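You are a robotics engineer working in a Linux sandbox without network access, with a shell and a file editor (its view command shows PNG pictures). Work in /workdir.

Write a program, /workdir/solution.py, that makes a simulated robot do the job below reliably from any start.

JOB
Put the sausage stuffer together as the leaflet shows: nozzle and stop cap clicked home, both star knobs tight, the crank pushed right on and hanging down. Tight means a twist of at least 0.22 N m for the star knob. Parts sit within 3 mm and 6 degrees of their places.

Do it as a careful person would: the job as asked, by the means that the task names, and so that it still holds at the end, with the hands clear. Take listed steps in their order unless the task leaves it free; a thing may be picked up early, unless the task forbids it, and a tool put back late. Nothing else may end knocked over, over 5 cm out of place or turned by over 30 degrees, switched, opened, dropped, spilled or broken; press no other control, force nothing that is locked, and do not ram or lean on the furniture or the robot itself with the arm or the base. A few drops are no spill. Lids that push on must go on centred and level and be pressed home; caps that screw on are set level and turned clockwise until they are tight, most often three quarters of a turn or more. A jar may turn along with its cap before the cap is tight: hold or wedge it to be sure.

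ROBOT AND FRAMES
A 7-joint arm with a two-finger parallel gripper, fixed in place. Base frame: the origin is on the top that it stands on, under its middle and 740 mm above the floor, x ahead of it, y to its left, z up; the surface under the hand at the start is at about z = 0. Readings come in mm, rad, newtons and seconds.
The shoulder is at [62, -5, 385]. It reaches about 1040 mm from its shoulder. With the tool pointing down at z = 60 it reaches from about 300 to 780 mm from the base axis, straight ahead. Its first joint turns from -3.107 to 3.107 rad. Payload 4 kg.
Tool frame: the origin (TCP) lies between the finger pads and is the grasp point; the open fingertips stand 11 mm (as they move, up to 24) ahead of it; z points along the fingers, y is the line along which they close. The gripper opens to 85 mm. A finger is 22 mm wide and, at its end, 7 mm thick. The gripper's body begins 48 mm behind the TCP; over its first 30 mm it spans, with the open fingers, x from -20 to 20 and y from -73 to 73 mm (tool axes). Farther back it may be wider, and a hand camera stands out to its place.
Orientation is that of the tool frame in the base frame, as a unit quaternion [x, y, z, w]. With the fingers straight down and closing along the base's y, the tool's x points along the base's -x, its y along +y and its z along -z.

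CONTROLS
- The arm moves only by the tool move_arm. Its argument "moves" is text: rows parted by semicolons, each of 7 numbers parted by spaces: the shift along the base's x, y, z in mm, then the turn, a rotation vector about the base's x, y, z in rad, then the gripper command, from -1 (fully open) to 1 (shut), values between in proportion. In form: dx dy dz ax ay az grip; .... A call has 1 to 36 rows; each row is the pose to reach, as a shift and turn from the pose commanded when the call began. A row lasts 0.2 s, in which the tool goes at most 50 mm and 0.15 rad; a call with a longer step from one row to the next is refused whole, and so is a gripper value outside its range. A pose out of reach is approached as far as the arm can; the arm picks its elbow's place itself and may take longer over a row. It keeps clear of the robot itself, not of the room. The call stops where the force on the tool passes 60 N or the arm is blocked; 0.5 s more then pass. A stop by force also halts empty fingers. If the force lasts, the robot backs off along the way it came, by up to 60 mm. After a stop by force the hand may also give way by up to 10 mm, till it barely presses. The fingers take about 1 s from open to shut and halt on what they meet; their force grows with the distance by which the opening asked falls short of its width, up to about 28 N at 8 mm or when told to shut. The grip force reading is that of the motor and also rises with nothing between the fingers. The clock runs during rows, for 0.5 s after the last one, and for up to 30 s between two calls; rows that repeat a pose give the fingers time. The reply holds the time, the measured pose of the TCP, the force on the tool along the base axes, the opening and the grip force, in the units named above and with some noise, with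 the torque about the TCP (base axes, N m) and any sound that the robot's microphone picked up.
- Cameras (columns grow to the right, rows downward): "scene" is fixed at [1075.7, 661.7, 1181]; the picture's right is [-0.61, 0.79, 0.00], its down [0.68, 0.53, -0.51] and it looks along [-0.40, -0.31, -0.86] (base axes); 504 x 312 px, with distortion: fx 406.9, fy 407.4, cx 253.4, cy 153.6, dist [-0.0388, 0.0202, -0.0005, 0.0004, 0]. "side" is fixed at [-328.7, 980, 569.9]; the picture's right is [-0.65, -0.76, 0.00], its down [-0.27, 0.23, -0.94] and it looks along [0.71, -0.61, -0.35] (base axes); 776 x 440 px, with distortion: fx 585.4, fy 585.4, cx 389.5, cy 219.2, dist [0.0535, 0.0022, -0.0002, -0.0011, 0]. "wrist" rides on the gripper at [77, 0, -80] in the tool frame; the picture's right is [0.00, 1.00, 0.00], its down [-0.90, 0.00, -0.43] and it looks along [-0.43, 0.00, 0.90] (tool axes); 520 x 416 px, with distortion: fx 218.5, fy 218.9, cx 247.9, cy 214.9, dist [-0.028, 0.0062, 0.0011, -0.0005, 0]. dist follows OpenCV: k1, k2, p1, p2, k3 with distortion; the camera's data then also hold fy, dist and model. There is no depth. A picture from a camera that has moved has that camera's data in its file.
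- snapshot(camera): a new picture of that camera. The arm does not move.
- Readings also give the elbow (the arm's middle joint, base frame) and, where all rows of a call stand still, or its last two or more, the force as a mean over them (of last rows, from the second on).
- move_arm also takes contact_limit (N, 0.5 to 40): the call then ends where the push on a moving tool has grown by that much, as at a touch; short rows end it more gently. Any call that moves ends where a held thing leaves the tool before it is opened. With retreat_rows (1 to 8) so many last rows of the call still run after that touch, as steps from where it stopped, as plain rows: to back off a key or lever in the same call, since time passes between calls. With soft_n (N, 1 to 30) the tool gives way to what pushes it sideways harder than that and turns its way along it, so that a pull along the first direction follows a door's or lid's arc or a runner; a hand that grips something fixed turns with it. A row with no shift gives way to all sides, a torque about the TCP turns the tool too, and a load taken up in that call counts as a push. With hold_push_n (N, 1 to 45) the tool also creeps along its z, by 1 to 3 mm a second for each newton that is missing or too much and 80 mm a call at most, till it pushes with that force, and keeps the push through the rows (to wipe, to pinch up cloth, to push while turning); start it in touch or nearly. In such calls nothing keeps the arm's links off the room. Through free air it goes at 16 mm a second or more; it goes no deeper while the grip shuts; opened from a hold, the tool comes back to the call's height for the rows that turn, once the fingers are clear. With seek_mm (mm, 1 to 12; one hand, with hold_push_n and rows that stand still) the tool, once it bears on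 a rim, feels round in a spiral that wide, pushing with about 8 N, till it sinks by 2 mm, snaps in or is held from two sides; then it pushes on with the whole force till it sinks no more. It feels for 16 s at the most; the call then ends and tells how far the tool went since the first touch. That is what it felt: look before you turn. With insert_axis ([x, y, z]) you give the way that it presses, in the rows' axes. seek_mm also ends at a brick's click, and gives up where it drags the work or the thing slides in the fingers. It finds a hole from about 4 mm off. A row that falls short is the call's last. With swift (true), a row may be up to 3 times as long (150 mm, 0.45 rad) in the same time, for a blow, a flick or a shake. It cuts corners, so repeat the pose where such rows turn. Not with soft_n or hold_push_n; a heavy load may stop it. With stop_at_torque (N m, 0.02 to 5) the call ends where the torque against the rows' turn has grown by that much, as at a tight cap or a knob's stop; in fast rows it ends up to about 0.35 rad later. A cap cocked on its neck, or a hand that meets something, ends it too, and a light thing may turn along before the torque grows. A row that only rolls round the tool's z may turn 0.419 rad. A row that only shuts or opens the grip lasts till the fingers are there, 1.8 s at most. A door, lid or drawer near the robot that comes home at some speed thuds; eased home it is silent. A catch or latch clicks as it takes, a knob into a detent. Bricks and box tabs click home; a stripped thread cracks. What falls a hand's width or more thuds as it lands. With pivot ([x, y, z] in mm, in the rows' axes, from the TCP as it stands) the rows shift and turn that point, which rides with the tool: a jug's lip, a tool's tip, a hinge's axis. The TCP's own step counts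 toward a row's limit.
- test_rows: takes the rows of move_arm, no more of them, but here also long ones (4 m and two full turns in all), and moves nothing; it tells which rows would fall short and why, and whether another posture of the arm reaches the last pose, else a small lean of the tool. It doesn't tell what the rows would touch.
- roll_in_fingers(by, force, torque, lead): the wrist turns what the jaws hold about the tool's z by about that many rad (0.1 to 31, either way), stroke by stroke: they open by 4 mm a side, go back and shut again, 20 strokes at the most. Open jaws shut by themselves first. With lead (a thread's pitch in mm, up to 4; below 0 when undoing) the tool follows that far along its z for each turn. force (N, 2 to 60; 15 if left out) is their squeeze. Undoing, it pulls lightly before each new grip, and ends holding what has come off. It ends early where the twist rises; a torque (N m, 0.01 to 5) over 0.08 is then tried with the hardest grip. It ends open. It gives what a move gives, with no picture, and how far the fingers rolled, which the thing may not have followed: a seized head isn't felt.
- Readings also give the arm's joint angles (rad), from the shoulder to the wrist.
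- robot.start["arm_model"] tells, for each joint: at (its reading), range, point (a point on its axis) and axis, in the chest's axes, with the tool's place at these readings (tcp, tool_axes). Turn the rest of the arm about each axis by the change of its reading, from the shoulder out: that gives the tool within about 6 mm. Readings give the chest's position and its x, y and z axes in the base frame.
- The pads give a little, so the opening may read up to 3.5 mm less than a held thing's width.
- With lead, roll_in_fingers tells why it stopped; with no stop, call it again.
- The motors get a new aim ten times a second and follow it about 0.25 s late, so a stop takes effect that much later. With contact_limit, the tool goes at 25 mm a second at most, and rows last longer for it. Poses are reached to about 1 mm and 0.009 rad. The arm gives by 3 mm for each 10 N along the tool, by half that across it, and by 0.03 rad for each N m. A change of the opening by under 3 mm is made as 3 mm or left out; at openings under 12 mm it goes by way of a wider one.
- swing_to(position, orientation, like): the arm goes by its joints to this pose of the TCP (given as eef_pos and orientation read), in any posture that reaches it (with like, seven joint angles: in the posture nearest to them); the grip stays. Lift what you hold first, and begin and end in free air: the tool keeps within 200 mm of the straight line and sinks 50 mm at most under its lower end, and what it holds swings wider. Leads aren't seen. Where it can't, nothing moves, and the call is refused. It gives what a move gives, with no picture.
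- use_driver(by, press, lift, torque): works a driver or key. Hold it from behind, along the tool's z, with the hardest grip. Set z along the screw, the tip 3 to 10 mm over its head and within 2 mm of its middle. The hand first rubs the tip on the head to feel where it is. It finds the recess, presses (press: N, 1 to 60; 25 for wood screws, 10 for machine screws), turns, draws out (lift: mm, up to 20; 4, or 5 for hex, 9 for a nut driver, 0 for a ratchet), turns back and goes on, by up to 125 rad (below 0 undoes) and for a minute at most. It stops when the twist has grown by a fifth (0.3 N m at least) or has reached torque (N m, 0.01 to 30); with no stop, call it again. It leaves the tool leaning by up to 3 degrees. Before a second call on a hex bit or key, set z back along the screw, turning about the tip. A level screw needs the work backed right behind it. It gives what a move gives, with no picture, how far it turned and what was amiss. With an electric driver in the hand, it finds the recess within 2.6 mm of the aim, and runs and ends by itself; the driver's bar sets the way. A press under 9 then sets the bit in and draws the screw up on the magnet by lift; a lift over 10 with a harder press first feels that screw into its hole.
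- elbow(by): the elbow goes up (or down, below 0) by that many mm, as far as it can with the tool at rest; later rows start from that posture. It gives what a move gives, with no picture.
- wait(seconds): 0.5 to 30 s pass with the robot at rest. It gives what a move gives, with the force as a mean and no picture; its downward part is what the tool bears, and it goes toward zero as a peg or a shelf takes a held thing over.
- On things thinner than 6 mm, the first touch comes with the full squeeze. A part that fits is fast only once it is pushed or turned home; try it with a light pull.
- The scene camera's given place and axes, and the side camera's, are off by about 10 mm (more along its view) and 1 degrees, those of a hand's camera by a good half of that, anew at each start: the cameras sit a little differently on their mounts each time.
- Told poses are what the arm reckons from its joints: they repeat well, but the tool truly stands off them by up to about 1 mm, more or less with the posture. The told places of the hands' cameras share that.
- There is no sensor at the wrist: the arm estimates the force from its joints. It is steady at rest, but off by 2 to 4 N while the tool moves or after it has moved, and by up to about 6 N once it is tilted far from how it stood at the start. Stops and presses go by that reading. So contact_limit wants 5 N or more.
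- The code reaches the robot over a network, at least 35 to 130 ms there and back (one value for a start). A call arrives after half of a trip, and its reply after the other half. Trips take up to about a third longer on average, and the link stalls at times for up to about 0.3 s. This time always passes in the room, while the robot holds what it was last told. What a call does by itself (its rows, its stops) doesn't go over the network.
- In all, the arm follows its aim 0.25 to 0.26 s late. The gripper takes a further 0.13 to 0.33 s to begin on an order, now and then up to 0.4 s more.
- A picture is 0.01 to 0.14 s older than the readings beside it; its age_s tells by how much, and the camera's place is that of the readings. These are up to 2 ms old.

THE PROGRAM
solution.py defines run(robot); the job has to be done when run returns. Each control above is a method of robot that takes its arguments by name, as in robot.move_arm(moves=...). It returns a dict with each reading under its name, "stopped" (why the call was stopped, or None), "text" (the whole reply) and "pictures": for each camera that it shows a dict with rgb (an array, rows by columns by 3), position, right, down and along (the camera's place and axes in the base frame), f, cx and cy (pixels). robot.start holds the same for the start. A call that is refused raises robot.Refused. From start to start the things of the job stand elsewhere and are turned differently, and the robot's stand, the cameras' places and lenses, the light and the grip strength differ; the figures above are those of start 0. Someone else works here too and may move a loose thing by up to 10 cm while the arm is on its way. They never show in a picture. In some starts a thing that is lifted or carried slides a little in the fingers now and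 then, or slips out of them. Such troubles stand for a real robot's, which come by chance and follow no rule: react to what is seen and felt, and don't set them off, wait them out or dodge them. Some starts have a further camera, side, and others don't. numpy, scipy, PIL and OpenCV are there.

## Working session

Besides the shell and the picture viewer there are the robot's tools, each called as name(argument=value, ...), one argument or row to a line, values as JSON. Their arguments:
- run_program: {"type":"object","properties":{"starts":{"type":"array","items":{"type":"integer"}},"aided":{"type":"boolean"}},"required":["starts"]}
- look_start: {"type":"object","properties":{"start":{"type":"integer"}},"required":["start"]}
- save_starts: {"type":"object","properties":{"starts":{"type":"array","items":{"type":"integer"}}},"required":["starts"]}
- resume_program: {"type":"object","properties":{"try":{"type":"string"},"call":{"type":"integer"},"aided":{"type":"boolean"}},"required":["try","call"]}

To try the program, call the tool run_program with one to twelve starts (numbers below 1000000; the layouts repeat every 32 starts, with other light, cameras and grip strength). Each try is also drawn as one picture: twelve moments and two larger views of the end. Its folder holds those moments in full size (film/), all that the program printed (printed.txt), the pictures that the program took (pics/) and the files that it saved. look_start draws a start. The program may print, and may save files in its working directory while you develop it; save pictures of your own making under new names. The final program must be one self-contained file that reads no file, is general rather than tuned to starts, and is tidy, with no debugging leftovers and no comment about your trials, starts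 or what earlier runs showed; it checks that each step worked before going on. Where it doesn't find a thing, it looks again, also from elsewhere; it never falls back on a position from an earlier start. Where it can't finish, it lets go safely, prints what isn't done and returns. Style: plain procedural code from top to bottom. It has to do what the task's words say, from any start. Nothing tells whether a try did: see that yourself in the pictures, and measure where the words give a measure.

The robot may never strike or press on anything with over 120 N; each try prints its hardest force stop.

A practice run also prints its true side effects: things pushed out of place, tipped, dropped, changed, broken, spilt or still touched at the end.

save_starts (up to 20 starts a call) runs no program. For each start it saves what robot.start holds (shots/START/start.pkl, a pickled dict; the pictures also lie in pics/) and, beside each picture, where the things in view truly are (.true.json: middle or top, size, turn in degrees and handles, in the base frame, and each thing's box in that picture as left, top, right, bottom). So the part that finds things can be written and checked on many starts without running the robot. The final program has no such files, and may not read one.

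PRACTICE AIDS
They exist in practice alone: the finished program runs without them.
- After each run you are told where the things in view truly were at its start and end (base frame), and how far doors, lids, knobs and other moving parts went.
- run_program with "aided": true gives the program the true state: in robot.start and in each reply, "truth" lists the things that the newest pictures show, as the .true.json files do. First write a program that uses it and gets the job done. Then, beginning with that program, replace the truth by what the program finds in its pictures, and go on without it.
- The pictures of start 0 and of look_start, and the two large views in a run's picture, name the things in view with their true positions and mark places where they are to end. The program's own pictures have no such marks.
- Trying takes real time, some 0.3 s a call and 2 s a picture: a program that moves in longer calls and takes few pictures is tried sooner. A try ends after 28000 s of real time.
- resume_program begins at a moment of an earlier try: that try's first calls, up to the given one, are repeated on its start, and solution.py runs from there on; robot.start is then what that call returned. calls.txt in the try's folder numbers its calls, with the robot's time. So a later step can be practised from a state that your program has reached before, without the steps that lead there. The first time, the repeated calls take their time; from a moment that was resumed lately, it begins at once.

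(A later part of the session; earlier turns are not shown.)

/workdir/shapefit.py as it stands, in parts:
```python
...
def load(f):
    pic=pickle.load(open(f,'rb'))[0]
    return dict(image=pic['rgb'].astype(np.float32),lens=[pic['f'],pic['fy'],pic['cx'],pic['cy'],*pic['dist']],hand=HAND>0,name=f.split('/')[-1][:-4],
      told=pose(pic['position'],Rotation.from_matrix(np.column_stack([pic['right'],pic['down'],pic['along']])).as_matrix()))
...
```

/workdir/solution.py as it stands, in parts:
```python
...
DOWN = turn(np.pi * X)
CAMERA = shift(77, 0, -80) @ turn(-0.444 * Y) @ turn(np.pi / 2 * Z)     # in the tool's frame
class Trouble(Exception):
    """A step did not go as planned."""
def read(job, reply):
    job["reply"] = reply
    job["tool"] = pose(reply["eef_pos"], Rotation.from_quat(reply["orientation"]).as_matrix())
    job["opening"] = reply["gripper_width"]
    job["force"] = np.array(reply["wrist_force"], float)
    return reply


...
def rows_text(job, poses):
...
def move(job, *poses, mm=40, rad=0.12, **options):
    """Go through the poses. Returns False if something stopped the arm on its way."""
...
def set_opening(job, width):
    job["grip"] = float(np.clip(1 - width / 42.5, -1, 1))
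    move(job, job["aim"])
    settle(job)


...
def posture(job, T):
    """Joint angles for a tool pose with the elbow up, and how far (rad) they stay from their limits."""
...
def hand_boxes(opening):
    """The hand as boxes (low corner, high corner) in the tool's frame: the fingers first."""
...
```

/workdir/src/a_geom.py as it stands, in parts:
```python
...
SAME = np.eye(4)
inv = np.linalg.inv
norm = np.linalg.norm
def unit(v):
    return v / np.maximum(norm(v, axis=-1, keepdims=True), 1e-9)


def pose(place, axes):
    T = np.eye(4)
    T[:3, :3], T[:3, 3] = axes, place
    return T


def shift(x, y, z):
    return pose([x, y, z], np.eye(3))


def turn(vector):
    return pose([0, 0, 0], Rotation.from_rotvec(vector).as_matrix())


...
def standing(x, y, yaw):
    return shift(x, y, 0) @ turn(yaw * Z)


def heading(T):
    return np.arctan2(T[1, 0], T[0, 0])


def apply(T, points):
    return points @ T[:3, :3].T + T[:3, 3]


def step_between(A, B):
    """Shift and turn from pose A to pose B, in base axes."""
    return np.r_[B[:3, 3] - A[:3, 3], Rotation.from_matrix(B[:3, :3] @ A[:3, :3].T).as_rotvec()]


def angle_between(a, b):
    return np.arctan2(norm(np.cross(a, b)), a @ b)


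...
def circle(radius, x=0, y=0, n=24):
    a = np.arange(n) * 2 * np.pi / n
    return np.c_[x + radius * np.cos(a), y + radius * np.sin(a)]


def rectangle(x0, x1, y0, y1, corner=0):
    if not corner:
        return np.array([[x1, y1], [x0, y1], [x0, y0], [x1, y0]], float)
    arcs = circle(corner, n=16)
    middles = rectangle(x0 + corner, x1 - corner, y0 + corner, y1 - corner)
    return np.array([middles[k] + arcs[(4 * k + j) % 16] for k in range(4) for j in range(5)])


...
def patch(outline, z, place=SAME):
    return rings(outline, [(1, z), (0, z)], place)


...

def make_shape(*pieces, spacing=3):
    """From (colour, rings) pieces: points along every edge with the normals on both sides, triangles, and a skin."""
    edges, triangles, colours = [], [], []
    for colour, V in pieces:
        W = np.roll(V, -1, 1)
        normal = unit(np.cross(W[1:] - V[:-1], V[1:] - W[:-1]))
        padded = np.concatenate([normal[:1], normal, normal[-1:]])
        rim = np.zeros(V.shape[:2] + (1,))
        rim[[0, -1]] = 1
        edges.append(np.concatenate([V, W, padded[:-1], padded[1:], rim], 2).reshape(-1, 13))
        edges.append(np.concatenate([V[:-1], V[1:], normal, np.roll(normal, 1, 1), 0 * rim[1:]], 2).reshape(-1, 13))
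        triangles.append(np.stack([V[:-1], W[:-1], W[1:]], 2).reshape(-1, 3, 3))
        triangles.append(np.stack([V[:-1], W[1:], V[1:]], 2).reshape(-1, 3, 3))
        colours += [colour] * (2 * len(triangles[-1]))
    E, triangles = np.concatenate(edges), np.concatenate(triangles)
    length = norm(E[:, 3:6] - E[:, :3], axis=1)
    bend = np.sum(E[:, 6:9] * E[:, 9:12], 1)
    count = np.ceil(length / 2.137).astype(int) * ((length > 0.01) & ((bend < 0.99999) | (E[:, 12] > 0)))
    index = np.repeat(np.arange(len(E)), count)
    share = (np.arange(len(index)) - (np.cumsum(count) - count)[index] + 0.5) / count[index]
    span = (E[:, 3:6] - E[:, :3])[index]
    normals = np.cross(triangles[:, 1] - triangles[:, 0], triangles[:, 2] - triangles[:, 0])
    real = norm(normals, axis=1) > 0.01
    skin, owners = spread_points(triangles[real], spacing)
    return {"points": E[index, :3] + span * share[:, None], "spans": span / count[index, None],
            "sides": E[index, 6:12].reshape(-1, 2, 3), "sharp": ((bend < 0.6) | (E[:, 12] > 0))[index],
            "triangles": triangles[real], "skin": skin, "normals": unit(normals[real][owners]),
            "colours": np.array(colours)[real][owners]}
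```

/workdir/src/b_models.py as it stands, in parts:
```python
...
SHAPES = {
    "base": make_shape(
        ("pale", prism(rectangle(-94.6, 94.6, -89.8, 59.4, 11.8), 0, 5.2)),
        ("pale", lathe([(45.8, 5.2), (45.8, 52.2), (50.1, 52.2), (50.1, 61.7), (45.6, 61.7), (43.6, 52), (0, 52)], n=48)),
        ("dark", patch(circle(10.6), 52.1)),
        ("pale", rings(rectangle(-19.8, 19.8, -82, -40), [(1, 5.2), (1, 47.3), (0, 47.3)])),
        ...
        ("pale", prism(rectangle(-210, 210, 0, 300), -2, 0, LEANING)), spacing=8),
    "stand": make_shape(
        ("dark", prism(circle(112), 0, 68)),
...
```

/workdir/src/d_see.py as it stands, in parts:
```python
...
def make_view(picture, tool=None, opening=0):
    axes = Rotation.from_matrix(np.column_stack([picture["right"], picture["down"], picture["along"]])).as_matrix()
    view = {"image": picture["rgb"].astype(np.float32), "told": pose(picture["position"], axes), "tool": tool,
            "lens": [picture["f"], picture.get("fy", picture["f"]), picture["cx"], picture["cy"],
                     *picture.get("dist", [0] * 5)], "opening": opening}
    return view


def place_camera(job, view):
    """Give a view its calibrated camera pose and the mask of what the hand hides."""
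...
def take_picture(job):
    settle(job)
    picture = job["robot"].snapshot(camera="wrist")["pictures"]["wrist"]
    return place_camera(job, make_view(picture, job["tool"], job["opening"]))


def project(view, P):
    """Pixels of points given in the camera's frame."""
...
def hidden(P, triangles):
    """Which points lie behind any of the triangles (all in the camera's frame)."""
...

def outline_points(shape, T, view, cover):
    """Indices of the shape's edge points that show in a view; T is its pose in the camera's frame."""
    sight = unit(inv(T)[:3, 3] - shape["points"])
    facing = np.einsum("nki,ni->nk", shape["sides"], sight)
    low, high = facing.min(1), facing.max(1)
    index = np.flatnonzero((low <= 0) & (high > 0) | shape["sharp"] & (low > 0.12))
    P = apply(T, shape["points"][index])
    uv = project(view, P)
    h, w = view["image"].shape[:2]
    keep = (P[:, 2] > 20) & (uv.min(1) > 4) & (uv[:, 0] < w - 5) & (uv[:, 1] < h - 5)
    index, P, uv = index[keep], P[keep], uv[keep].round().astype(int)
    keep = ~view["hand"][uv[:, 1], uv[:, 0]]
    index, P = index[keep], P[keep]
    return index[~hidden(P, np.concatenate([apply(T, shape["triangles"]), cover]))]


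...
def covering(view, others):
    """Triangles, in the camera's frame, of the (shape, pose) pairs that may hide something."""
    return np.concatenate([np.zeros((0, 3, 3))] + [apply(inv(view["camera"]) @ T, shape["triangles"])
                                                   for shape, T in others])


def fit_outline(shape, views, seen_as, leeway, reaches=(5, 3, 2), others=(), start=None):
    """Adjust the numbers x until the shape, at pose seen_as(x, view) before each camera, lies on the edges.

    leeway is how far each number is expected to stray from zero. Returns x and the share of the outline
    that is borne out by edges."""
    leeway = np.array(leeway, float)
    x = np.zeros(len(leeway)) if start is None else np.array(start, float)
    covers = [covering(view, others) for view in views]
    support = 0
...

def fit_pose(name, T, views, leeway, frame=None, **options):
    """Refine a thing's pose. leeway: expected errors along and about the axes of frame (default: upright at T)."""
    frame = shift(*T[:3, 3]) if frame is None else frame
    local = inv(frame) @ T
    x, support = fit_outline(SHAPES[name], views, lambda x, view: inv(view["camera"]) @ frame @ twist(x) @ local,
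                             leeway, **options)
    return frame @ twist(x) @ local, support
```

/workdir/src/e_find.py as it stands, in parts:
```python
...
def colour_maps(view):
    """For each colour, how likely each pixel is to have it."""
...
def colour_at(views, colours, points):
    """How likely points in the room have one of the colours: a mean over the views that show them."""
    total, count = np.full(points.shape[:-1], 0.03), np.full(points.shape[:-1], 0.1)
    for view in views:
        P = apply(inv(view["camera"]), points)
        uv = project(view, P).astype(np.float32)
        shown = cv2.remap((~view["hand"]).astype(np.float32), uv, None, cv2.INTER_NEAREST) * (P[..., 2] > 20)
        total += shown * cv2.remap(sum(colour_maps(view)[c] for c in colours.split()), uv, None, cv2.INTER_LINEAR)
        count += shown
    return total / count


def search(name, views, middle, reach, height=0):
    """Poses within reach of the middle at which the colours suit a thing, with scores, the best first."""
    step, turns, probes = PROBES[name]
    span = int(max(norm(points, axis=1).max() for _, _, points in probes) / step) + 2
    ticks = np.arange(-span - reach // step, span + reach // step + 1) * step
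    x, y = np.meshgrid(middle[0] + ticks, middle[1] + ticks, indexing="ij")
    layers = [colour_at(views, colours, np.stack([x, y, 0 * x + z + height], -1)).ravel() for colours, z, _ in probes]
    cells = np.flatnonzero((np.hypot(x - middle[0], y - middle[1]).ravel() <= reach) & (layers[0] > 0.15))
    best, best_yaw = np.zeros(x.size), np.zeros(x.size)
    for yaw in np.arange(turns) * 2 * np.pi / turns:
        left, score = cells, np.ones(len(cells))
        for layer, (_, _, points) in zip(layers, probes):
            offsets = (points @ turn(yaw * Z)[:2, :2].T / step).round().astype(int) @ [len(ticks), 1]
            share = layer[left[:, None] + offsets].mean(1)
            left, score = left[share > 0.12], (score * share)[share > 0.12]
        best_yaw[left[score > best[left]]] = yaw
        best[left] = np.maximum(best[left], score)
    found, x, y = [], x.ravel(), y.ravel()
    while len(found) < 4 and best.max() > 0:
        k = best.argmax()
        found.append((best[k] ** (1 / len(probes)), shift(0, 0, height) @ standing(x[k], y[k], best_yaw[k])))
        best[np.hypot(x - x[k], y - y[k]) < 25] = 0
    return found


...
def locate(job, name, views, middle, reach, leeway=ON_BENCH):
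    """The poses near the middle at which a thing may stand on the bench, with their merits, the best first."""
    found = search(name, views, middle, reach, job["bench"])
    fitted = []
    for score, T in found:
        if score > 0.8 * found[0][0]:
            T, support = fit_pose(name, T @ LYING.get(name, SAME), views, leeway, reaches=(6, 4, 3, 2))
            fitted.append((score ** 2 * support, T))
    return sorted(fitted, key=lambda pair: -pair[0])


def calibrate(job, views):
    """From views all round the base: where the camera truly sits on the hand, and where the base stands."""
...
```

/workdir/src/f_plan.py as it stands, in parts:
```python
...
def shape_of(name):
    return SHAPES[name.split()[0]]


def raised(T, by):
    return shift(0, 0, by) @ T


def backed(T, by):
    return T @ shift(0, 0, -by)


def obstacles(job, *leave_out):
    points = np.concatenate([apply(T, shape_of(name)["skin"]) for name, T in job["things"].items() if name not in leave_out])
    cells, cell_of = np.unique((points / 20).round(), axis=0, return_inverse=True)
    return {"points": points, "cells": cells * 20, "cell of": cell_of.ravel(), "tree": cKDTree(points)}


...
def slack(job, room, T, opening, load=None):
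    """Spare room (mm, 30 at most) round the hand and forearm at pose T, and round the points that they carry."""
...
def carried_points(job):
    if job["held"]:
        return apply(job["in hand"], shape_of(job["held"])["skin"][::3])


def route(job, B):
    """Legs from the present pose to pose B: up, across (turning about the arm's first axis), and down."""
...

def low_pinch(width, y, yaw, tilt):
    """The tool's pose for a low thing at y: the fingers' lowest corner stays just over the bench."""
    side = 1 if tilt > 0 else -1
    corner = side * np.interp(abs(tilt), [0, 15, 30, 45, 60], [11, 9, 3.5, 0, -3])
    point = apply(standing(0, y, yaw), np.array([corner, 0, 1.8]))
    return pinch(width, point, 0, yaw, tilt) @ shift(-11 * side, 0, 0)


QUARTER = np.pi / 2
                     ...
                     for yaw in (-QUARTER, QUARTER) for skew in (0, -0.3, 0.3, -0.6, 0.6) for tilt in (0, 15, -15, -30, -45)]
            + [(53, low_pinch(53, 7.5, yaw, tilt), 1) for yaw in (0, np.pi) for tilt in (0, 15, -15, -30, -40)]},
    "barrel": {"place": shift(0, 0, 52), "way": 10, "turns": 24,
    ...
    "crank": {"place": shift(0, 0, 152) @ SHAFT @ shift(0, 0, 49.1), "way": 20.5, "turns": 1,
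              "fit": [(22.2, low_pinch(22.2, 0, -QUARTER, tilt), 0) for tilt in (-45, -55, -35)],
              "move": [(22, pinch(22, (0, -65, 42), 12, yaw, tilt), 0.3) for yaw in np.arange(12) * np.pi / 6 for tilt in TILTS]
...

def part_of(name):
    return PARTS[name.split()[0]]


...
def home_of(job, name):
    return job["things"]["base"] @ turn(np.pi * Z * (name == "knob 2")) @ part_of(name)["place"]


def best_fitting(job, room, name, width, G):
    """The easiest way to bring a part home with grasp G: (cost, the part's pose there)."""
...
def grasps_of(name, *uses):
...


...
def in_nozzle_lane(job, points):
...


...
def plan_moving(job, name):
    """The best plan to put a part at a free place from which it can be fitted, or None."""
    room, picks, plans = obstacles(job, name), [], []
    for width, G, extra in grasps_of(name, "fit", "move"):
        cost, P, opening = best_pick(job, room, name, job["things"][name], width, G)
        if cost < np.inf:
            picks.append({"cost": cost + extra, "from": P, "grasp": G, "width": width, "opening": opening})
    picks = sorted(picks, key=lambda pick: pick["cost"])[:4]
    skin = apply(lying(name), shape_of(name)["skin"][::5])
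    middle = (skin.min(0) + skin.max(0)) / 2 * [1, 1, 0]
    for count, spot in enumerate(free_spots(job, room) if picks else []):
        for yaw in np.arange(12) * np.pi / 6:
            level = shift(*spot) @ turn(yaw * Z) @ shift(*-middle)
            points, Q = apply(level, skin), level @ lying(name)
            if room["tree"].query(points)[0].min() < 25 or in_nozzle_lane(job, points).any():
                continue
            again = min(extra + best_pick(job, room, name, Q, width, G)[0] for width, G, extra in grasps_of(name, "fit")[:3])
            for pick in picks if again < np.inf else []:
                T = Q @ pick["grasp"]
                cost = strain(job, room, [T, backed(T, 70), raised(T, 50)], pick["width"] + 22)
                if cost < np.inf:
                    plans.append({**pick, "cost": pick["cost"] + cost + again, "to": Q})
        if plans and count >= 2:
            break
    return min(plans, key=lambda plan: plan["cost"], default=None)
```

```bash
cd /workdir && python3 - <<'E'
s=open('src/f_plan.py').read()
s=s.replace('''"fit": [(22.2, low_pinch(22.2, 0, -QUARTER, tilt), 0) for tilt in (-45, -55, -35)],''','''"fit": [(22.2, low_pinch(22.2, 0, np.sign(tilt) * QUARTER, tilt), 0) for tilt in (-45, -55, -35, -20, 25, 15, 1)],''')
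s=s.replace('''def low_pinch(width, y, yaw, tilt):''','''def low_pinch(width, y, yaw, tilt, height=1.8):''').replace("np.array([corner, 0, 1.8])","np.array([corner, 0, height])")
s=s.replace('''            + [(53, low''','''            + [(14.6, low_pinch(14.6, -9.3, yaw, tilt, 4.5), 0.7) for yaw in (-QUARTER, QUARTER) for tilt in (0, 20, -20, -35)]
            + [(53, low''')
s=s.replace('''    picks = sorted(picks, key=lambda pick: pick["cost"])[:4]
''','''    picks = sorted(picks, key=lambda pick: pick["cost"])[:4]
    fixed = obstacles(job, *[other for other in STEPS if other not in job["done"]])
    later = [(extra + best_fitting(job, fixed, name, width, G)[0], width, G) for width, G, extra in grasps_of(name, "fit")]
    later = sorted(later, key=lambda option: option[0])[:3]
''')
s=s.replace('''for width, G, extra in grasps_of(name, "fit")[:3])''','''for extra, width, G in later)''')
s=s.replace('''

def part_of(''','''STEPS = ["nozzle", "pin", "barrel", "piston", "bridge", "knob 1", "knob 2", "cap", "crank"]


def part_of(''')
open('src/f_plan.py','w').write(s)

s=open('src/d_see.py').read()
s=s.replace('''def outline_points(''','''def in_sight(view, P):
    """Which points (in the camera's frame) are in the picture and not behind the hand."""
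    uv = project(view, P)
    seen = (P[:, 2] > 20) & (uv.min(1) > 4) & (uv < np.array(view["image"].shape[1::-1]) - 5).all(1)
    if view["tool"] is not None:
        T = inv(view["tool"]) @ view["camera"]
        boxes = hand_boxes(view["opening"])[:11] + [[-1.5], [1.5]]
        cuts = (boxes - T[:3, 3]) / (P @ T[:3, :3].T + 1e-9)[:, None, None]
        enter, leave = cuts.min(2).max(2), cuts.max(2).min(2)
        seen &= ~((enter < leave) & (enter < 1) & (leave > 0)).any(1)
    return seen


def outline_points(''')
a=s.index('    uv = project(view, P)\n    h, w'); b=s.index('    return index[~hidden')
s=s[:a]+'''    keep = in_sight(view, P)
    index, P = index[keep], P[keep]
'''+s[b:]
s=s.replace('''def fit_pose(name, T,''','''def fit_pose(shape, T,''').replace("fit_outline(SHAPES[name], views","fit_outline(shape, views")
open('src/d_see.py','w').write(s)
s=open('src/e_find.py').read()
s=s.replace("fit_pose(name, T @","fit_pose(SHAPES[name], T @")
s=s.replace('''def search(''','''def colour_match(shape, T, views, others=()):
    """How well a shape's colours suit the pictures at pose T, and the share of it that they can show."""
    shares, facing = [], 0
    for view in views:
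        C = inv(view["camera"]) @ T
        index = np.flatnonzero((np.sum(unit(inv(C)[:3, 3] - shape["skin"]) * shape["normals"], 1) > 0.35)
                               & (shape["colours"] != "any"))
        index = index[::1 + len(index) // 200]
        facing += len(index)
        P = apply(C, shape["skin"][index])
        seen = in_sight(view, P) & ~hidden(P, np.concatenate([apply(C, shape["triangles"]), covering(view, others)]))
        pixels = project(view, P[seen]).round().astype(int)
        shares += [colour_maps(view)[colour][v, u] for colour, (u, v) in zip(shape["colours"][index[seen]], pixels)]
    return np.sum(shares) / (len(shares) + 1), len(shares) / (facing + 1)


def search(''')
open('src/e_find.py','w').write(s)
s=open('src/a_geom.py').read()
s=s.replace('''def make_shape(''','''def joined(placed):
    """One shape's outline made of several (shape, pose) pairs."""
    shape = {key: np.concatenate([apply(T, part[key]) for part, T in placed]) for key in ("points", "triangles")}
    shape.update({key: np.concatenate([part[key] @ T[:3, :3].T for part, T in placed]) for key in ("spans", "sides")})
    return {**shape, "sharp": np.concatenate([part["sharp"] for part, _ in placed])}


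def make_shape(''')
open('src/a_geom.py','w').write(s)
E
cat > src/g_look.py <<'E'


# ---------------------------------------------------------------------------
# Getting about and looking
# ---------------------------------------------------------------------------

def arrive(job, T):
    """Make up for what the arm sags or was put off its aim by."""
    for _ in range(2):
        if norm(step_between(job["tool"], T) * [1, 1, 1, 80, 80, 80]) > 1.5:
            job["aim"] = job["tool"]
            move(job, T, mm=10, rad=0.04)


def travel(job, T):
    for leg in route(job, T):
        if not move(job, *leg):
            raise Trouble("the arm did not get through")
    arrive(job, T)


def viewpoint(job, target, distance, lean, roll):
    """The tool's pose for a picture of the target."""
    bearing = np.arctan2(*(target - job["shoulder"])[1::-1])
    R = (turn(bearing * Z) @ turn([*lean, 0]) @ turn(roll * Z) @ DOWN)[:3, :3]
    return pose(target - R @ (distance * CAMERA[:3, :3] @ unit(np.array([0, -0.15, 1])) + CAMERA[:3, 3]), R)


def look_at(job, target, distance, lean=(0, 0), roll=0):
    """Take a picture of the target, with the tool leaning and rolled about as given as far as there is room."""
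    room, options = obstacles(job, job["held"]), []
    for more_lean in (0, -0.2, 0.2, -0.4, 0.4, -0.6, -0.8):
        for more_roll in (0, -0.8, 0.8, -1.6, 1.6, -2.4, 2.4):
            T = viewpoint(job, target, distance, np.add(lean, (0, more_lean)), roll + more_roll)
            if posture(job, T)[1] > 0.25 and slack(job, room, T, job["opening"], carried_points(job)) > 20:
                options.append((more_lean ** 2 + 0.1 * more_roll ** 2, T))
    if not options:
        raise Trouble("no place to look from")
    travel(job, min(options, key=lambda option: option[0])[1])
    return take_picture(job)


def on_base(job, x, y, z=0):
    return apply(job["things"]["base"], np.array([x, y, z], float))


def survey(job):
    """Find the base, calibrate the hand's camera on it, and find everything else."""
    things, start = job["things"], job["robot"].start["pictures"]
    views = [place_camera(job, make_view(picture, job["tool"] if camera == "wrist" else None, job["opening"]))
             for camera, picture in start.items()]
    found = [option for view in views for option in locate(job, "base", [view], (400, 0), 700, [8, 8, 8, 0.02, 0.02, 0.08])]
    merit, T = max(found, key=lambda option: option[0], default=(0, None))
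    if merit < 0.15:
        raise Trouble("the stuffer's base is not to be seen")
    things["base"], things["stand"] = standing(*T[:2, 3], heading(T)), SAME
    things["leaflet"] = things["base"] @ shift(0, 170, 0)
    things["unseen"] = things["base"]
    views = [look_at(job, on_base(job, 0, -30), 480)]
    for lean, roll in (((0, -0.4), -2.5), ((0.35, 0), -1.4), ((0, 0.15), 0), ((-0.35, 0), 1.4), ((0, -0.1), 2.5)):
        views.append(look_at(job, on_base(job, 0, -15, 60), 360, lean, roll))
    views += [look_at(job, on_base(job, x, -60), 450) for x in (-300, 300)]
    calibrate(job, views)
    job["survey"] = views
    for merit, T in locate(job, "leaflet", views, on_base(job, 0, 210)[:2], 200, [10, 10, 0.5, 0.003, 0.003, 0.1])[:1]:
        things["leaflet"] = T
    for name in ("block", "rest", "nozzle", "pin", "barrel", "piston", "bridge", "knob", "cap", "crank"):
        found = locate(job, name, views, on_base(job, 0, 0)[:2], 560)
        for label, (merit, T) in zip(["knob 1", "knob 2"] if name == "knob" else [name], found):
            things[label] = T
    del things["unseen"]


def in_front(job, name):
    """The things that may hide the named one."""
    middle = job["things"][name][:3, 3]
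    return [(shape_of(other), T) for other, T in job["things"].items()
            if other not in (name, "stand", "leaflet") and norm((T[:3, 3] - middle)[:2]) < 200]


def confirm(job, name, view):
    """Check a part's pose against a close picture."""
    T, support = fit_pose(shape_of(name), job["things"][name], [view], [2, 2, 0.4, 0.003, 0.003, 0.05],
                          reaches=(6, 4, 3), others=in_front(job, name))
    match, shown = colour_match(shape_of(name), T, [view], in_front(job, name))
    job["things"][name] = T
    return support, match


def look_in_hand(job, view):
    """Find how the held part sits in the fingers."""
    name = job["held"]
    leeway = [2, 2, 2, 0.08, 0.08, 0.03] if name == "barrel" else [2, 0.4, 1, 0.015, 0.05, 0.015]
    frame = view["tool"] @ shift(0, 0, 12)
    T, support = fit_pose(shape_of(name), view["tool"] @ job["in hand"], [view], leeway, frame, reaches=(10, 6, 4, 3))
    match, shown = colour_match(shape_of(name), T, [view])
    job["in hand"], job["things"][name] = inv(view["tool"]) @ T, T
    return support, match


def look_at_stuffer(job, view):
    """The stuffer's pose as the hand's camera sees it from here."""
    base = job["things"]["base"]
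    built = joined([(shape_of(name), inv(base) @ job["things"][name]) for name in ["base", *job["done"]]])
    held = [(shape_of(job["held"]), view["tool"] @ job["in hand"])] if job["held"] else []
    return fit_pose(built, base, [view], [0.3, 0.3, 0.1, 1e-4, 1e-4, 2e-4], reaches=(4, 3), others=held)
E
cat > src/h_job.py <<'E'


# ---------------------------------------------------------------------------
# Handling the parts
# ---------------------------------------------------------------------------

def hover(job, name, planner):
    """Bring the open hand over a part, with a plan that a fresh picture bears out."""
    for _ in range(4):
        plan, before = planner(job, name), job["things"][name]
        if plan is None:
            return None
        if plan["opening"] < job["opening"]:
            set_opening(job, plan["opening"])
        travel(job, backed(plan["from"] @ plan["grasp"], 70))
        set_opening(job, plan["opening"])
        confirm(job, name, take_picture(job))
        if norm(step_between(before, job["things"][name]) * [1, 1, 1, 40, 40, 40]) < 5:
            return {**plan, "from": job["things"][name] @ inv(before) @ plan["from"]}
    raise Trouble("the %s does not stay put" % name)


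def take(job, name, plan):
    T = plan["from"] @ plan["grasp"]
    move(job, backed(T, 20), mm=25)
    move(job, T, contact_limit=12)
    set_opening(job, 0)
    if not -5 < job["opening"] - plan["width"] < 4:
        raise Trouble("the fingers did not close on the %s" % name)
    job["held"], job["in hand"] = name, inv(job["tool"]) @ plan["from"]
    move(job, raised(T, 40), mm=12)
    look_in_hand(job, take_picture(job))


def holding_at(job, Q):
    """The tool's pose that brings the held part to pose Q."""
    return Q @ inv(job["in hand"])


def let_go(job, spare=9):
    name = job["held"]
    job["things"][name], job["held"] = job["tool"] @ job["in hand"], None
    set_opening(job, job["opening"] + spare + 2)
    job["aim"] = job["tool"]
    move(job, backed(job["aim"], 60), mm=15)


def put_aside(job, name):
    plan = hover(job, name, plan_moving)
    take(job, name, plan)
    travel(job, raised(holding_at(job, plan["to"]), 15))
    look_in_hand(job, take_picture(job))
    T = holding_at(job, plan["to"])
    move(job, T, contact_limit=6)
    let_go(job, 18)
    job["things"][name] = plan["to"]


def gap_to(job, Q):
    return (inv(Q) @ job["tool"] @ job["in hand"])[2, 3]


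def slide(job, Q, gap, limit):
    move(job, holding_at(job, backed(Q, -gap)), mm=4, contact_limit=limit)
    return gap_to(job, Q) - gap


def press(job, Q, force, **options):
    read(job, job["robot"].move_arm(moves=rows_text(job, [job["aim"]] * 10), hold_push_n=force,
                                    insert_axis=(-Q[:3, 2]).tolist(), **options))
    job["aim"] = job["tool"]


def fit_part(job, name):
    plan = hover(job, name, plan_fitting)
    if plan is None:
        put_aside(job, name)
        plan = hover(job, name, plan_fitting)
    take(job, name, plan)
    way, Q = part_of(name)["way"], plan["to"]
    travel(job, holding_at(job, backed(Q, -way - 14)))
    view = take_picture(job)
    look_in_hand(job, view)
    base, support = look_at_stuffer(job, view)
    Q = base @ inv(job["things"]["base"]) @ Q
    T = holding_at(job, backed(Q, -way - 6))
    move(job, T, mm=5, rad=0.03)
    arrive(job, T)
    short = 8 if name == "pin" else 6 if "knob" in name else -1
    left = slide(job, Q, short, 8)
    if left > way - short - 4:
        press(job, Q, 10, seek_mm=3)
        left = slide(job, Q, short, 10)
    take_picture(job)
    if name in ("nozzle", "cap", "crank"):
        slide(job, Q, -8, 30)
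    if "knob" in name:
        press(job, Q, 5)
        read(job, job["robot"].roll_in_fingers(by=30, force=20, torque=0.35, lead=1.25))
    let_go(job)
    job["things"][name] = home_of(job, name) @ turn(heading(inv(Q) @ job["things"][name]) * Z) if part_of(name)["turns"] > 1 else home_of(job, name)
    job["done"].append(name)
    take_picture(job)


def work(job):
    if "survey" not in job:
        survey(job)
    for name in STEPS[1:]:
        if name not in job["done"] and in_nozzle_lane(job, apply(job["things"][name], shape_of(name)["skin"])).any():
            put_aside(job, name)
    for name in STEPS:
        if name not in job["done"]:
            fit_part(job, name)


def run(robot):
    work(start_job(robot))
E
python3 - <<'E'
s=open('/workdir/src/b_models.py').read()
s=s.replace('''    "stand": make''','''    "unseen": make_shape(
        ("any", patch(rectangle(-480, 480, -260, 240), 185)), spacing=12),
    "stand": make''')
open('/workdir/src/b_models.py','w').write(s)
E
cat > dbg.py <<'E'


# ======================= debugging harness (not part of the final program) =======================
import pickle, time, re, traceback, base64, zlib
np.set_printoptions(precision=1, suppress=True, linewidth=200)
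DBG = {'calls': 0, 'job': None, 'n': 0, 'truth': None, 't0': time.time()}
def six(v): return '[%.1f %.1f %.1f | %.1f %.1f %.1f]' % (*v[:3], *np.degrees(v[3:]))
class Spy:
    def __init__(s, r): s.r, s.start, s.Refused = r, r.start, r.Refused
    def __getattr__(s, name):
        def call(**k):
            DBG['calls'] += 1
            rep = getattr(s.r, name)(**k)
            if rep.get('truth'): DBG['truth'] = rep['truth']
            if 'eef_pos' in rep:
                opts = {a: b for a, b in k.items() if a not in ('moves', 'seconds', 'position', 'orientation', 'like', 'insert_axis')}
                known = ('time_s', 'eef_pos', 'orientation', 'wrist_', 'gripper_', 'joint', 'elbow', 'chest', 'mean')
                extra = ' / '.join(l for l in rep['text'].split('\n') if l.strip() and not l.startswith(known))
                if opts or rep['stopped'] or extra or VERBOSE:
                    print('   #%d %s %s t=%.0f F=%s M=%s w=%.1f %s' % (DBG['calls'], name, opts, rep['time_s'], np.array(rep['wrist_force']), np.round(rep['wrist_torque'], 2).tolist(), rep['gripper_width'], extra[:330]))
            return rep
        return call
VERBOSE = False
def save_overlay(view, items, tag):
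    sc = 2; im = cv2.resize(view['image'][:, :, ::-1].clip(0, 255).astype(np.uint8), None, fx=sc, fy=sc, interpolation=cv2.INTER_CUBIC)
    for k, (shape, T) in enumerate(items):
        C = inv(view['camera']) @ T; idx = outline_points(shape, C, view, np.zeros((0, 3, 3)))
        for u in (project(view, apply(C, shape['points'][idx])) + .5) * sc - .5: cv2.circle(im, (int(u[0] * 16), int(u[1] * 16)), 8, [(0, 255, 0), (0, 255, 255), (255, 0, 255)][k % 3], -1, cv2.LINE_AA, 4)
    cv2.putText(im, '%d %s' % (view.get('n', 0), tag), (5, 25), 0, .8, (0, 255, 255), 2)
    cv2.imwrite('o%03d_%s.jpg' % (view.get('n', 0), tag.replace(' ', '_')), im)
def wrap(name, after=None, before=None):
    if name not in globals(): return
    f = globals()[name]
    def g(*a, **k):
        state = before(*a, **k) if before else None
        r = f(*a, **k)
        if after: after(r, state, *a, **k)
        return r
    globals()[name] = g
def slim(job): return {k: v for k, v in job.items() if k not in ('robot', 'reply', 'survey')}
def a_pic(view, st, job):
    DBG['n'] += 1; view['n'] = DBG['n']
    pickle.dump(({**view, 'image': view['image'].astype(np.uint8)}, slim(job), DBG['truth']), open('p%03d.pkl' % DBG['n'], 'wb'))
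wrap('take_picture', a_pic)
def a_confirm(r, old, job, name, view):
    print('  confirm', name, 'pic', view['n'], np.round(r, 2).tolist(), six(step_between(old, job['things'][name]))); save_overlay(view, [(shape_of(name), job['things'][name])], 'confirm ' + name)
wrap('confirm', a_confirm, lambda job, name, view: job['things'][name])
def a_hand(r, old, job, view):
    d = step_between(old, job['in hand']); d[:3] = apply(job['in hand'] @ inv(old), 12 * Z) - 12 * Z
    print('  in hand', job['held'], 'pic', view['n'], np.round(r, 2).tolist(), six(d), 'w=%.1f' % job['opening']); save_overlay(view, [(shape_of(job['held']), view['tool'] @ job['in hand'])], 'hand ' + job['held'])
wrap('look_in_hand', a_hand, lambda job, view: job['in hand'])
def a_stuffer(r, st, job, view):
    print('  stuffer pic', view['n'], '%.2f' % r[1], six(step_between(job['things']['base'], r[0])))
    save_overlay(view, [(shape_of(n), r[0] @ inv(job['things']['base']) @ job['things'][n]) for n in ['base', *job['done']]], 'stuffer')
wrap('look_at_stuffer', a_stuffer)
def a_travel(r, st, job, T):
    q = np.array(job['reply']['joint angles']); d = q - posture(job, T)[0]
    if abs(q[2]) > .35 or norm(step_between(job['tool'], T)[:3]) > 1.5: print('  travel #%d q=%s off %s' % (DBG['calls'], np.round(q, 2).tolist(), six(step_between(T, job['tool']))))
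wrap('travel', a_travel)
def a_plan(p, st, job, name):
    print(' plan', name, p and 'cost %.1f lean %.0f>%.0f width %.0f opening %.0f' % (p['cost'], *[np.degrees(angle_between((p[k] @ p['grasp'])[:3, 2], -Z)) for k in ('from', 'to')], p['width'], p['opening']))
wrap('plan_fitting', a_plan); wrap('plan_moving', a_plan)
def a_gap(r, st, job, Q, *a, **k): print('    -> part at', six(step_between(SAME, inv(Q) @ job['tool'] @ job['in hand'])))
wrap('slide', a_gap); wrap('press', a_gap)
def b_step(job, name, *a):
    print('== %s (call %d, %.0f s real)' % (name, DBG['calls'], time.time() - DBG['t0']))
    pickle.dump((DBG['calls'], DBG['n'], slim(job), [{**v, 'image': v['image'].astype(np.uint8), 'colours': None} for v in job['survey']]), open('state_%s_%d.pkl' % (name.replace(' ', ''), DBG['calls']), 'wb'))
wrap('fit_part', None, b_step)
_start_job = start_job
def start_job(robot):
    if RESUME:
        DBG['calls'], DBG['n'], job, views = pickle.loads(zlib.decompress(base64.b64decode(RESUME)))
        for v in views: v['image'] = cv2.imdecode(v['image'], 1).astype(np.float32); del v['colours']
        job.update(robot=robot, survey=views)
    else: job = _start_job(robot)
    DBG['job'] = job
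    return job
_run = run
def run(robot):
    try: _run(Spy(robot))
    except Exception: print(traceback.format_exc()[-700:])
    print('calls', DBG['calls'], 'pictures', DBG['n'], 'real %.0f s' % (time.time() - DBG['t0']))
E
cat > build.py <<'E'
import sys,glob,pickle,zlib,base64,cv2
s=''.join(open(f).read() for f in sorted(glob.glob('src/*.py')))
a=sys.argv[1:]
if a and a[0]!='final':
    res=None
    for x in a:
        if x.endswith('.pkl'):
            c,n,job,views=pickle.load(open(x,'rb')); print('resume at call',c)
            for v in views: v['image']=cv2.imencode('.jpg',v['image'])[1]; v['hand']=v['hand']
            res=base64.b64encode(zlib.compress(pickle.dumps((c,n,job,views))))
    s+='\nRESUME=%r\n'%res+open('dbg.py').read()+''.join(open(x).read() for x in a if x.endswith('.py'))
open('solution.py','w').write(s); compile(s,'solution.py','exec')
E
python3 build.py debug && python3 - <<'E'
exec(open('/workdir/solution.py').read())
E
```

```text
(no output)
```

run_program(
  starts=[14],
  aided=true,
)

```text
start 14: the program ran to its end; ended at 370 s after 236 calls; force stops 0; side effects: stuffer knob is still touched; picture: runs/010_start14/film.png
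truly, at the start (base frame, mm): locking pin middle [438.0, -427.0, 8.0], turned 159.0 degrees; stuffer barrel middle [275.0, -235.0, 50.0], turned -150.0 degrees; stuffer piston middle [352.0, -396.0, 89.0], turned 121.0 degrees; gearbox bridge middle [591.0, -125.0, 22.0], turned 80.0 degrees; stuffer crank middle [775.0, -204.0, 29.0], turned 173.0 degrees; stuffer nozzle middle [674.0, -413.0, 26.0], turned 99.0 degrees; star knob middle [559.0, -336.0, 15.0], turned -38.0 degrees; star knob middle [593.0, -264.0, 15.0], turned 36.0 degrees; round stop cap middle [165.0, -431.0, 14.0], turned 93.0 degrees; leaflet middle [394.0, 104.0, 133.0], turned 0.0 degrees
truly, at the end (base frame, mm): locking pin middle [432.0, -290.0, 53.0], turned -161.0 degrees; stuffer barrel middle [421.0, -220.0, 102.0], turned -180.0 degrees; stuffer piston middle [420.0, -220.0, 141.0], turned 162.0 degrees; gearbox bridge middle [420.0, -248.0, 174.0], turned 0.0 degrees; stuffer crank middle [775.0, -204.0, 29.0], turned 173.0 degrees; stuffer nozzle middle [420.0, -345.0, 25.0], turned 4.0 degrees; star knob middle [559.0, -336.0, 15.0], turned -38.0 degrees; star knob middle [593.0, -264.0, 15.0], turned 36.0 degrees; round stop cap middle [165.0, -431.0, 14.0], turned 93.0 degrees; nozzle rest middle [671.0, -414.0, 13.0], turned 9.0 degrees; pin block middle [250.0, -370.0, 20.0], turned 0.0 degrees; leaflet middle [394.0, 104.0, 133.0], turned 0.0 degrees
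 in hand barrel pic 26 [0.25, 0.16] [-0.1 -0.5 1.2 | -4.9 -1.4 -0.8] w=7.3
  in hand barrel pic 27 [0.47, 0.29] [-0.1 0.7 -1.4 | -2.7 1.6 0.6] w=7.3
  stuffer pic 27 0.51 [-0.4 0.0 0.1 | -0.0 -0.0 0.0]
   #158 move_arm {'contact_limit': 8} t=272 F=[ 0.  -0.8  2.2] M=[0.03, 0.41, 0.13] w=7.3 
    -> part at [0.1 0.1 0.6 | -0.1 -0.1 -0.3]
== piston (call 165, 491 s real)
 plan piston cost 0.1 lean 0>0 width 14 opening 36
  confirm piston pic 30 [0.56, 0.92] [-1.9 0.2 0.2 | 0.1 -0.1 0.5]
   #174 move_arm {'contact_limit': 12} t=290 F=[ 1.3 -0.5  1.4] M=[-0.02, 0.24, 0.0] w=35.3 
  in hand piston pic 31 [0.49, 0.9] [0.2 0.3 -0.8 | 0.3 -0.0 0.0] w=13.7
  in hand piston pic 32 [0.49, 0.89] [0.7 -0.1 -1.0 | -0.0 0.4 -0.0] w=13.7
  stuffer pic 32 0.55 [0.4 -0.2 0.0 | 0.0 -0.0 0.0]
   #186 move_arm {'contact_limit': 8} t=309 F=[0.9 0.2 0.2] M=[-0.01, 0.05, 0.1] w=13.7 
   #187 move_arm {'contact_limit': 8} t=310 F=[1.8 0.8 5.8] M=[-0.22, 0.16, 0.15] w=13.7 
    -> part at [0.3 -0.3 2.1 | 0.1 0.0 0.2]
== bridge (call 194, 558 s real)
 plan bridge cost 0.3 lean 0>0 width 44 opening 66
  confirm bridge pic 35 [0.54, 0.9] [-1.1 -0.1 0.7 | 0.0 0.0 0.1]
   #203 move_arm {'contact_limit': 12} t=328 F=[-0.1 -1.5  0.3] M=[0.14, 0.23, 0.14] w=66.1 
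  in hand bridge pic 36 [0.44, 0.83] [0.1 0.0 -0.6 | 0.0 0.2 0.0] w=44.0
  in hand bridge pic 37 [0.47, 0.86] [-0.2 -0.5 -0.2 | -0.1 -0.1 -0.1] w=44.0
  stuffer pic 37 0.53 [0.2 0.0 0.0 | -0.0 -0.0 0.0]
   #215 move_arm {'contact_limit': 8} t=347 F=[-1.9  2.   5.2] M=[-0.26, -0.11, 0.09] w=44.0 
    -> part at [0.1 -0.1 1.5 | -0.1 0.1 0.2]
== knob 1 (call 222, 626 s real)
 plan knob 1 cost 0.1 lean 0>0 width 33 opening 55
  confirm knob 1 pic 40 [0.54, 0.97] [-1.1 0.7 0.1 | -0.0 0.0 -2.4]
   #234 move_arm {'contact_limit': 12} t=368 F=[ 0.9 -1.   1.1] M=[0.04, 0.15, 0.11] w=55.7 
Traceback (most recent call last):
  File "solution.py", line 1235, in run
    try: _run(Spy(robot))
         ~~~~^^^^^^^^^^^^
  File "solution.py", line 1153, in run
    work(start_job(robot))
    ~~~~^^^^^^^^^^^^^^^^^^
  File "solution.py", line 1149, in work
    fit_part(job, name)
    ~~~~~~~~^^^^^^^^^^^
  File "solution.py", line 1191, in g
    r = f(*a, **k)
  File "solution.py", line 1114, in fit_part
    take(job, name, plan)
    ~~~~^^^^^^^^^^^^^^^^^
  File "solution.py", line 1064, in take
    raise Trouble("the fingers did not close on the %s" % name)
<run_path>.Trouble: the fingers did not close on the knob 1

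calls 236 pictures 40 real 649 s
```

```bash
cd /workdir && head -60 runs/010_start14/printed.txt | cut -c1-330; ls runs/010_start14 | tr '\n' ' '; tail -4 runs/010_start14/calls.txt | cut -c1-300
```

```text
  travel #6 q=[0.0, 0.12, 0.67, 2.1, -0.14, 0.75, -2.29] off [-0.2 -0.3 -0.9 | -0.0 0.3 0.0]
  travel #10 q=[-0.76, 0.56, 0.4, 1.55, -0.52, 1.31, -0.62] off [0.2 0.3 -0.3 | -0.2 -0.2 0.1]
  travel #22 q=[-0.84, 0.25, -0.42, 1.9, 0.13, 0.92, 2.33] off [-0.2 0.2 -0.0 | 0.1 -0.1 0.2]
 plan pin cost 3.3 lean 0>0 width 15 opening 37
  confirm pin pic 9 [0.53, 0.93] [-0.4 0.8 -0.0 | 0.0 0.0 -0.9]
   #43 move_arm {'contact_limit': 12} t=104 F=[ 0.8 -0.2  1.4] M=[-0.02, -0.06, 0.05] w=37.2 
  in hand pin pic 10 [0.51, 0.96] [-0.7 0.2 -0.3 | -0.1 1.4 -0.4] w=14.8
  travel #51 q=[-1.38, 0.92, 0.39, 1.95, -0.86, 0.44, -1.24] off [-0.4 0.8 -0.3 | 0.1 0.2 0.0]
  in hand pin pic 11 [0.51, 0.84] [-0.1 0.1 -0.3 | -0.0 -1.1 0.8] w=14.8
   #54 move_arm {'contact_limit': 6} t=120 F=[-0.5  0.5  5.7] M=[-0.07, -0.16, 0.03] w=14.8 
 plan piston cost 0.2 lean 0>0 width 14 opening 36
  confirm piston pic 12 [0.59, 0.92] [-0.6 0.2 0.2 | 0.1 -0.1 0.0]
   #65 move_arm {'contact_limit': 12} t=146 F=[-1.1 -0.6  0.2] M=[-0.19, -0.18, 0.06] w=34.4 
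  in hand piston pic 13 [0.51, 0.89] [1.0 0.0 -2.0 | 0.1 -0.1 0.1] w=14.0
  in hand piston pic 14 [0.53, 0.92] [0.7 0.5 -0.4 | 0.1 -0.2 -0.0] w=14.0
   #76 move_arm {'contact_limit': 6} t=161 F=[-2.2  0.4  4.7] M=[-0.23, -0.12, 0.09] w=14.0 
== nozzle (call 79, 283 s real)
 plan nozzle cost 0.5 lean 15>0 width 20 opening 42
  confirm nozzle pic 15 [0.6, 0.9] [-1.2 0.3 0.3 | -0.0 0.1 -0.0]
   #89 move_arm {'contact_limit': 12} t=179 F=[-2.   1.1  0.1] M=[-0.14, -0.35, 0.02] w=42.3 
  in hand nozzle pic 16 [0.58, 0.63] [-0.3 0.8 -0.0 | -0.1 -0.2 0.2] w=20.4
  in hand nozzle pic 17 [0.66, 0.66] [0.2 -0.7 -0.5 | 0.1 -0.2 -0.3] w=20.4
  stuffer pic 17 0.00 [0.0 0.0 0.0 | 0.0 0.0 0.0]
   #102 move_arm {'contact_limit': 8} t=197 F=[-1.5  3.2  0.9] M=[-0.09, -0.09, 0.06] w=20.4 stopped in row 7: the force on the tool changed by as much as was asked; the commanded pose now lies on the row's line, as far along as the tool got
    -> part at [-0.0 -0.1 12.6 | -0.1 0.2 -0.4]
   #105 move_arm {'contact_limit': 30} t=200 F=[ -2.6 -14.9  -2.7] M=[-0.58, -0.26, 0.04] w=20.4 
    -> part at [-0.6 0.8 6.9 | -1.4 -0.5 0.3]
== pin (call 110, 356 s real)
 plan pin cost 2.5 lean 45>45 width 15 opening 37
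  travel #113 q=[-0.81, 1.38, 0.9, 1.21, -0.33, 1.37, -2.13] off [-1.0 -0.2 -0.3 | -0.1 0.0 0.2]
  confirm pin pic 20 [0.27, 0.61] [-0.1 -0.7 0.0 | 0.0 0.0 2.9]
   #119 move_arm {'contact_limit': 12} t=218 F=[-0.3 -0.8  0.5] M=[-0.05, -0.25, 0.19] w=36.7 
  in hand pin pic 21 [0.53, 0.89] [0.7 -0.4 0.9 | 2.5 2.2 -2.1] w=15.1
  in hand pin pic 22 [0.52, 0.78] [0.1 0.1 0.5 | 0.2 0.8 -0.3] w=15.1
  stuffer pic 22 0.38 [-0.7 0.0 0.7 | 0.0 0.0 -0.0]
   #131 move_arm {'contact_limit': 8} t=236 F=[ 1.2 -1.   3.3] M=[-0.47, -0.05, 0.01] w=14.8 stopped in row 8: the force on the tool changed by as much as was asked; the commanded pose now lies on the row's line, as far along as the tool got
    -> part at [-0.7 0.1 12.4 | 0.2 0.6 -0.1]
== barrel (call 138, 424 s real)
 plan barrel cost 0.3 lean 0>0 width 7 opening 29
  confirm barrel pic 25 [0.42, 0.47] [-0.5 -0.3 0.6 | -0.0 -0.0 0.1]
   #146 move_arm {'contact_limit': 12} t=256 F=[-0.8  1.3  2.1] M=[-0.19, -0.07, -0.02] w=28.8 
  in hand barrel pic 26 [0.25, 0.16] [-0.1 -0.5 1.2 | -4.9 -1.4 -0.8] w=7.3
  in hand barrel pic 27 [0.47, 0.29] [-0.1 0.7 -1.4 | -2.7 1.6 0.6] w=7.3
  stuffer pic 27 0.51 [-0.4 0.0 0.1 | -0.0 -0.0 0.0]
   #158 move_arm {'contact_limit': 8} t=272 F=[ 0.  -0.8  2.2] M=[0.03, 0.41, 0.13] w=7.3 
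    -> part at [0.1 0.1 0.6 | -0.1 -0.1 -0.3]
== piston (call 165, 491 s real)
 plan piston cost 0.1 lean 0>0 width 14 opening 36
  confirm piston pic 30 [0.56, 0.92] [-1.9 0.2 0.2 | 0.1 -0.1 0.5]
   #174 move_arm {'contact_limit': 12} t=290 F=[ 1.3 -0.5  1.4] M=[-0.02, 0.24, 0.0] w=35.3 
  in hand piston pic 31 [0.49, 0.9] [0.2 0.3 -0.8 | 0.3 -0.0 0.0] w=13.7
  in hand piston pic 32 [0.49, 0.89] [0.7 -0.1 -1.0 | -0.0 0.4 -0.0] w=13.7
  stuffer pic 32 0.55 [0.4 -0.2 0.0 | 0.0 -0.0 0.0]
   #186 move_arm {'contact_limit': 8} t=309 F=[0.9 0.2 0.2] M=[-0.01, 0.05, 0.1] w=13.7 
   #187 move_arm {'contact_limit': 8} t=310 F=[1.8 0.8 5.8] M=[-0.22, 0.16, 0.15] w=13.7 
    -> part at [0.3 -0.3 2.1 | 0.1 0.0 0.2]
== bridge (call 194, 558 s real)
 plan bridge cost 0.3 lean 0>0 width 44 opening 66
  confirm bridge pic 35 [0.54, 0.9] [-1.1 -0.1 0.7 | 0.0 0.0 0.1]
   #203 move_arm {'contact_limit': 12} t=328 F=[-0.1 -1.5  0.3] M=[0.14, 0.23, 0.14] w=66.1 
calls.txt film film.png o009_confirm_pin.jpg o010_hand_pin.jpg o011_hand_pin.jpg o012_confirm_piston.jpg o013_hand_piston.jpg o014_hand_piston.jpg o015_confirm_nozzle.jpg o016_hand_nozzle.jpg o017_hand_nozzle.jpg o017_stuffer.jpg o020_confirm_pin.jpg o021_hand_pin.jpg o022_hand_pin.jpg o022_stuffer.jpg o025_confirm_barrel.jpg o026_hand_barrel.jpg o027_hand_barrel.jpg o027_stuffer.jpg o030_confirm_piston.jpg o031_hand_piston.jpg o032_hand_piston.jpg o032_stuffer.jpg o035_confirm_bridge.jpg o036_hand_bridge.jpg o037_hand_bridge.jpg o037_stuffer.jpg o040_confirm_knob_1.jpg p001.pkl p002.pkl p003.pkl p004.pkl p005.pkl p006.pkl p007.pkl p008.pkl p009.pkl p010.pkl p011.pkl p012.pkl p013.pkl p014.pkl p015.pkl p016.pkl p017.pkl p018.pkl p019.pkl p020.pkl p021.pkl p022.pkl p023.pkl p024.pkl p025.pkl p026.pkl p027.pkl p028.pkl p029.pkl p030.pkl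 p031.pkl p032.pkl p033.pkl p034.pkl p035.pkl p036.pkl p037.pkl p038.pkl p039.pkl p040.pkl pics printed.txt solution.py state_barrel_138.pkl state_bridge_194.pkl state_knob1_222.pkl state_nozzle_79.pkl state_pin_110.pkl state_piston_165.pkl 233 366.3 s move_arm
234 367.7 s move_arm
235 369.0 s move_arm
236 370.1 s wait
```

```bash
cd /workdir && cat > mon.py <<'E'
import sys,glob,cv2,pickle,numpy as np
d=glob.glob('runs/'+sys.argv[1]+'*')[0]; ims=[]; W=int(sys.argv[2]); cols=int(sys.argv[3])
for a in sys.argv[4:]:
    crop=None
    if a.endswith('c'): a=a[:-1]; crop=1
    if a[0]=='p':
        im=cv2.resize(pickle.load(open(d+'/p%03d.pkl'%int(a[1:]),'rb'))[0]['image'][:,:,::-1].copy(),None,fx=2,fy=2,interpolation=cv2.INTER_CUBIC); cv2.putText(im,a,(5,25),0,.8,(0,255,255),2); L=[im]
    else: L=[cv2.imread(f) for f in sorted(glob.glob(d+'/o%03d_*.jpg'%int(a)))]
    for im in L:
        if crop: im=im[330:770,222:772].copy(); cv2.putText(im,a,(5,20),0,.6,(0,255,255),2)
        ims.append(cv2.resize(im,(W,int(W*.8)),interpolation=cv2.INTER_AREA if not crop else cv2.INTER_CUBIC))
while len(ims)%cols: ims.append(ims[0]*0)
cv2.imwrite('v/a.png',np.vstack([np.hstack(ims[i:i+cols]) for i in range(0,len(ims),cols)]))
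E
python3 mon.py 010 500 4 10 17 p18 20 22 p23 26 27 32 37 40 p39
```

```text
(no output)
```

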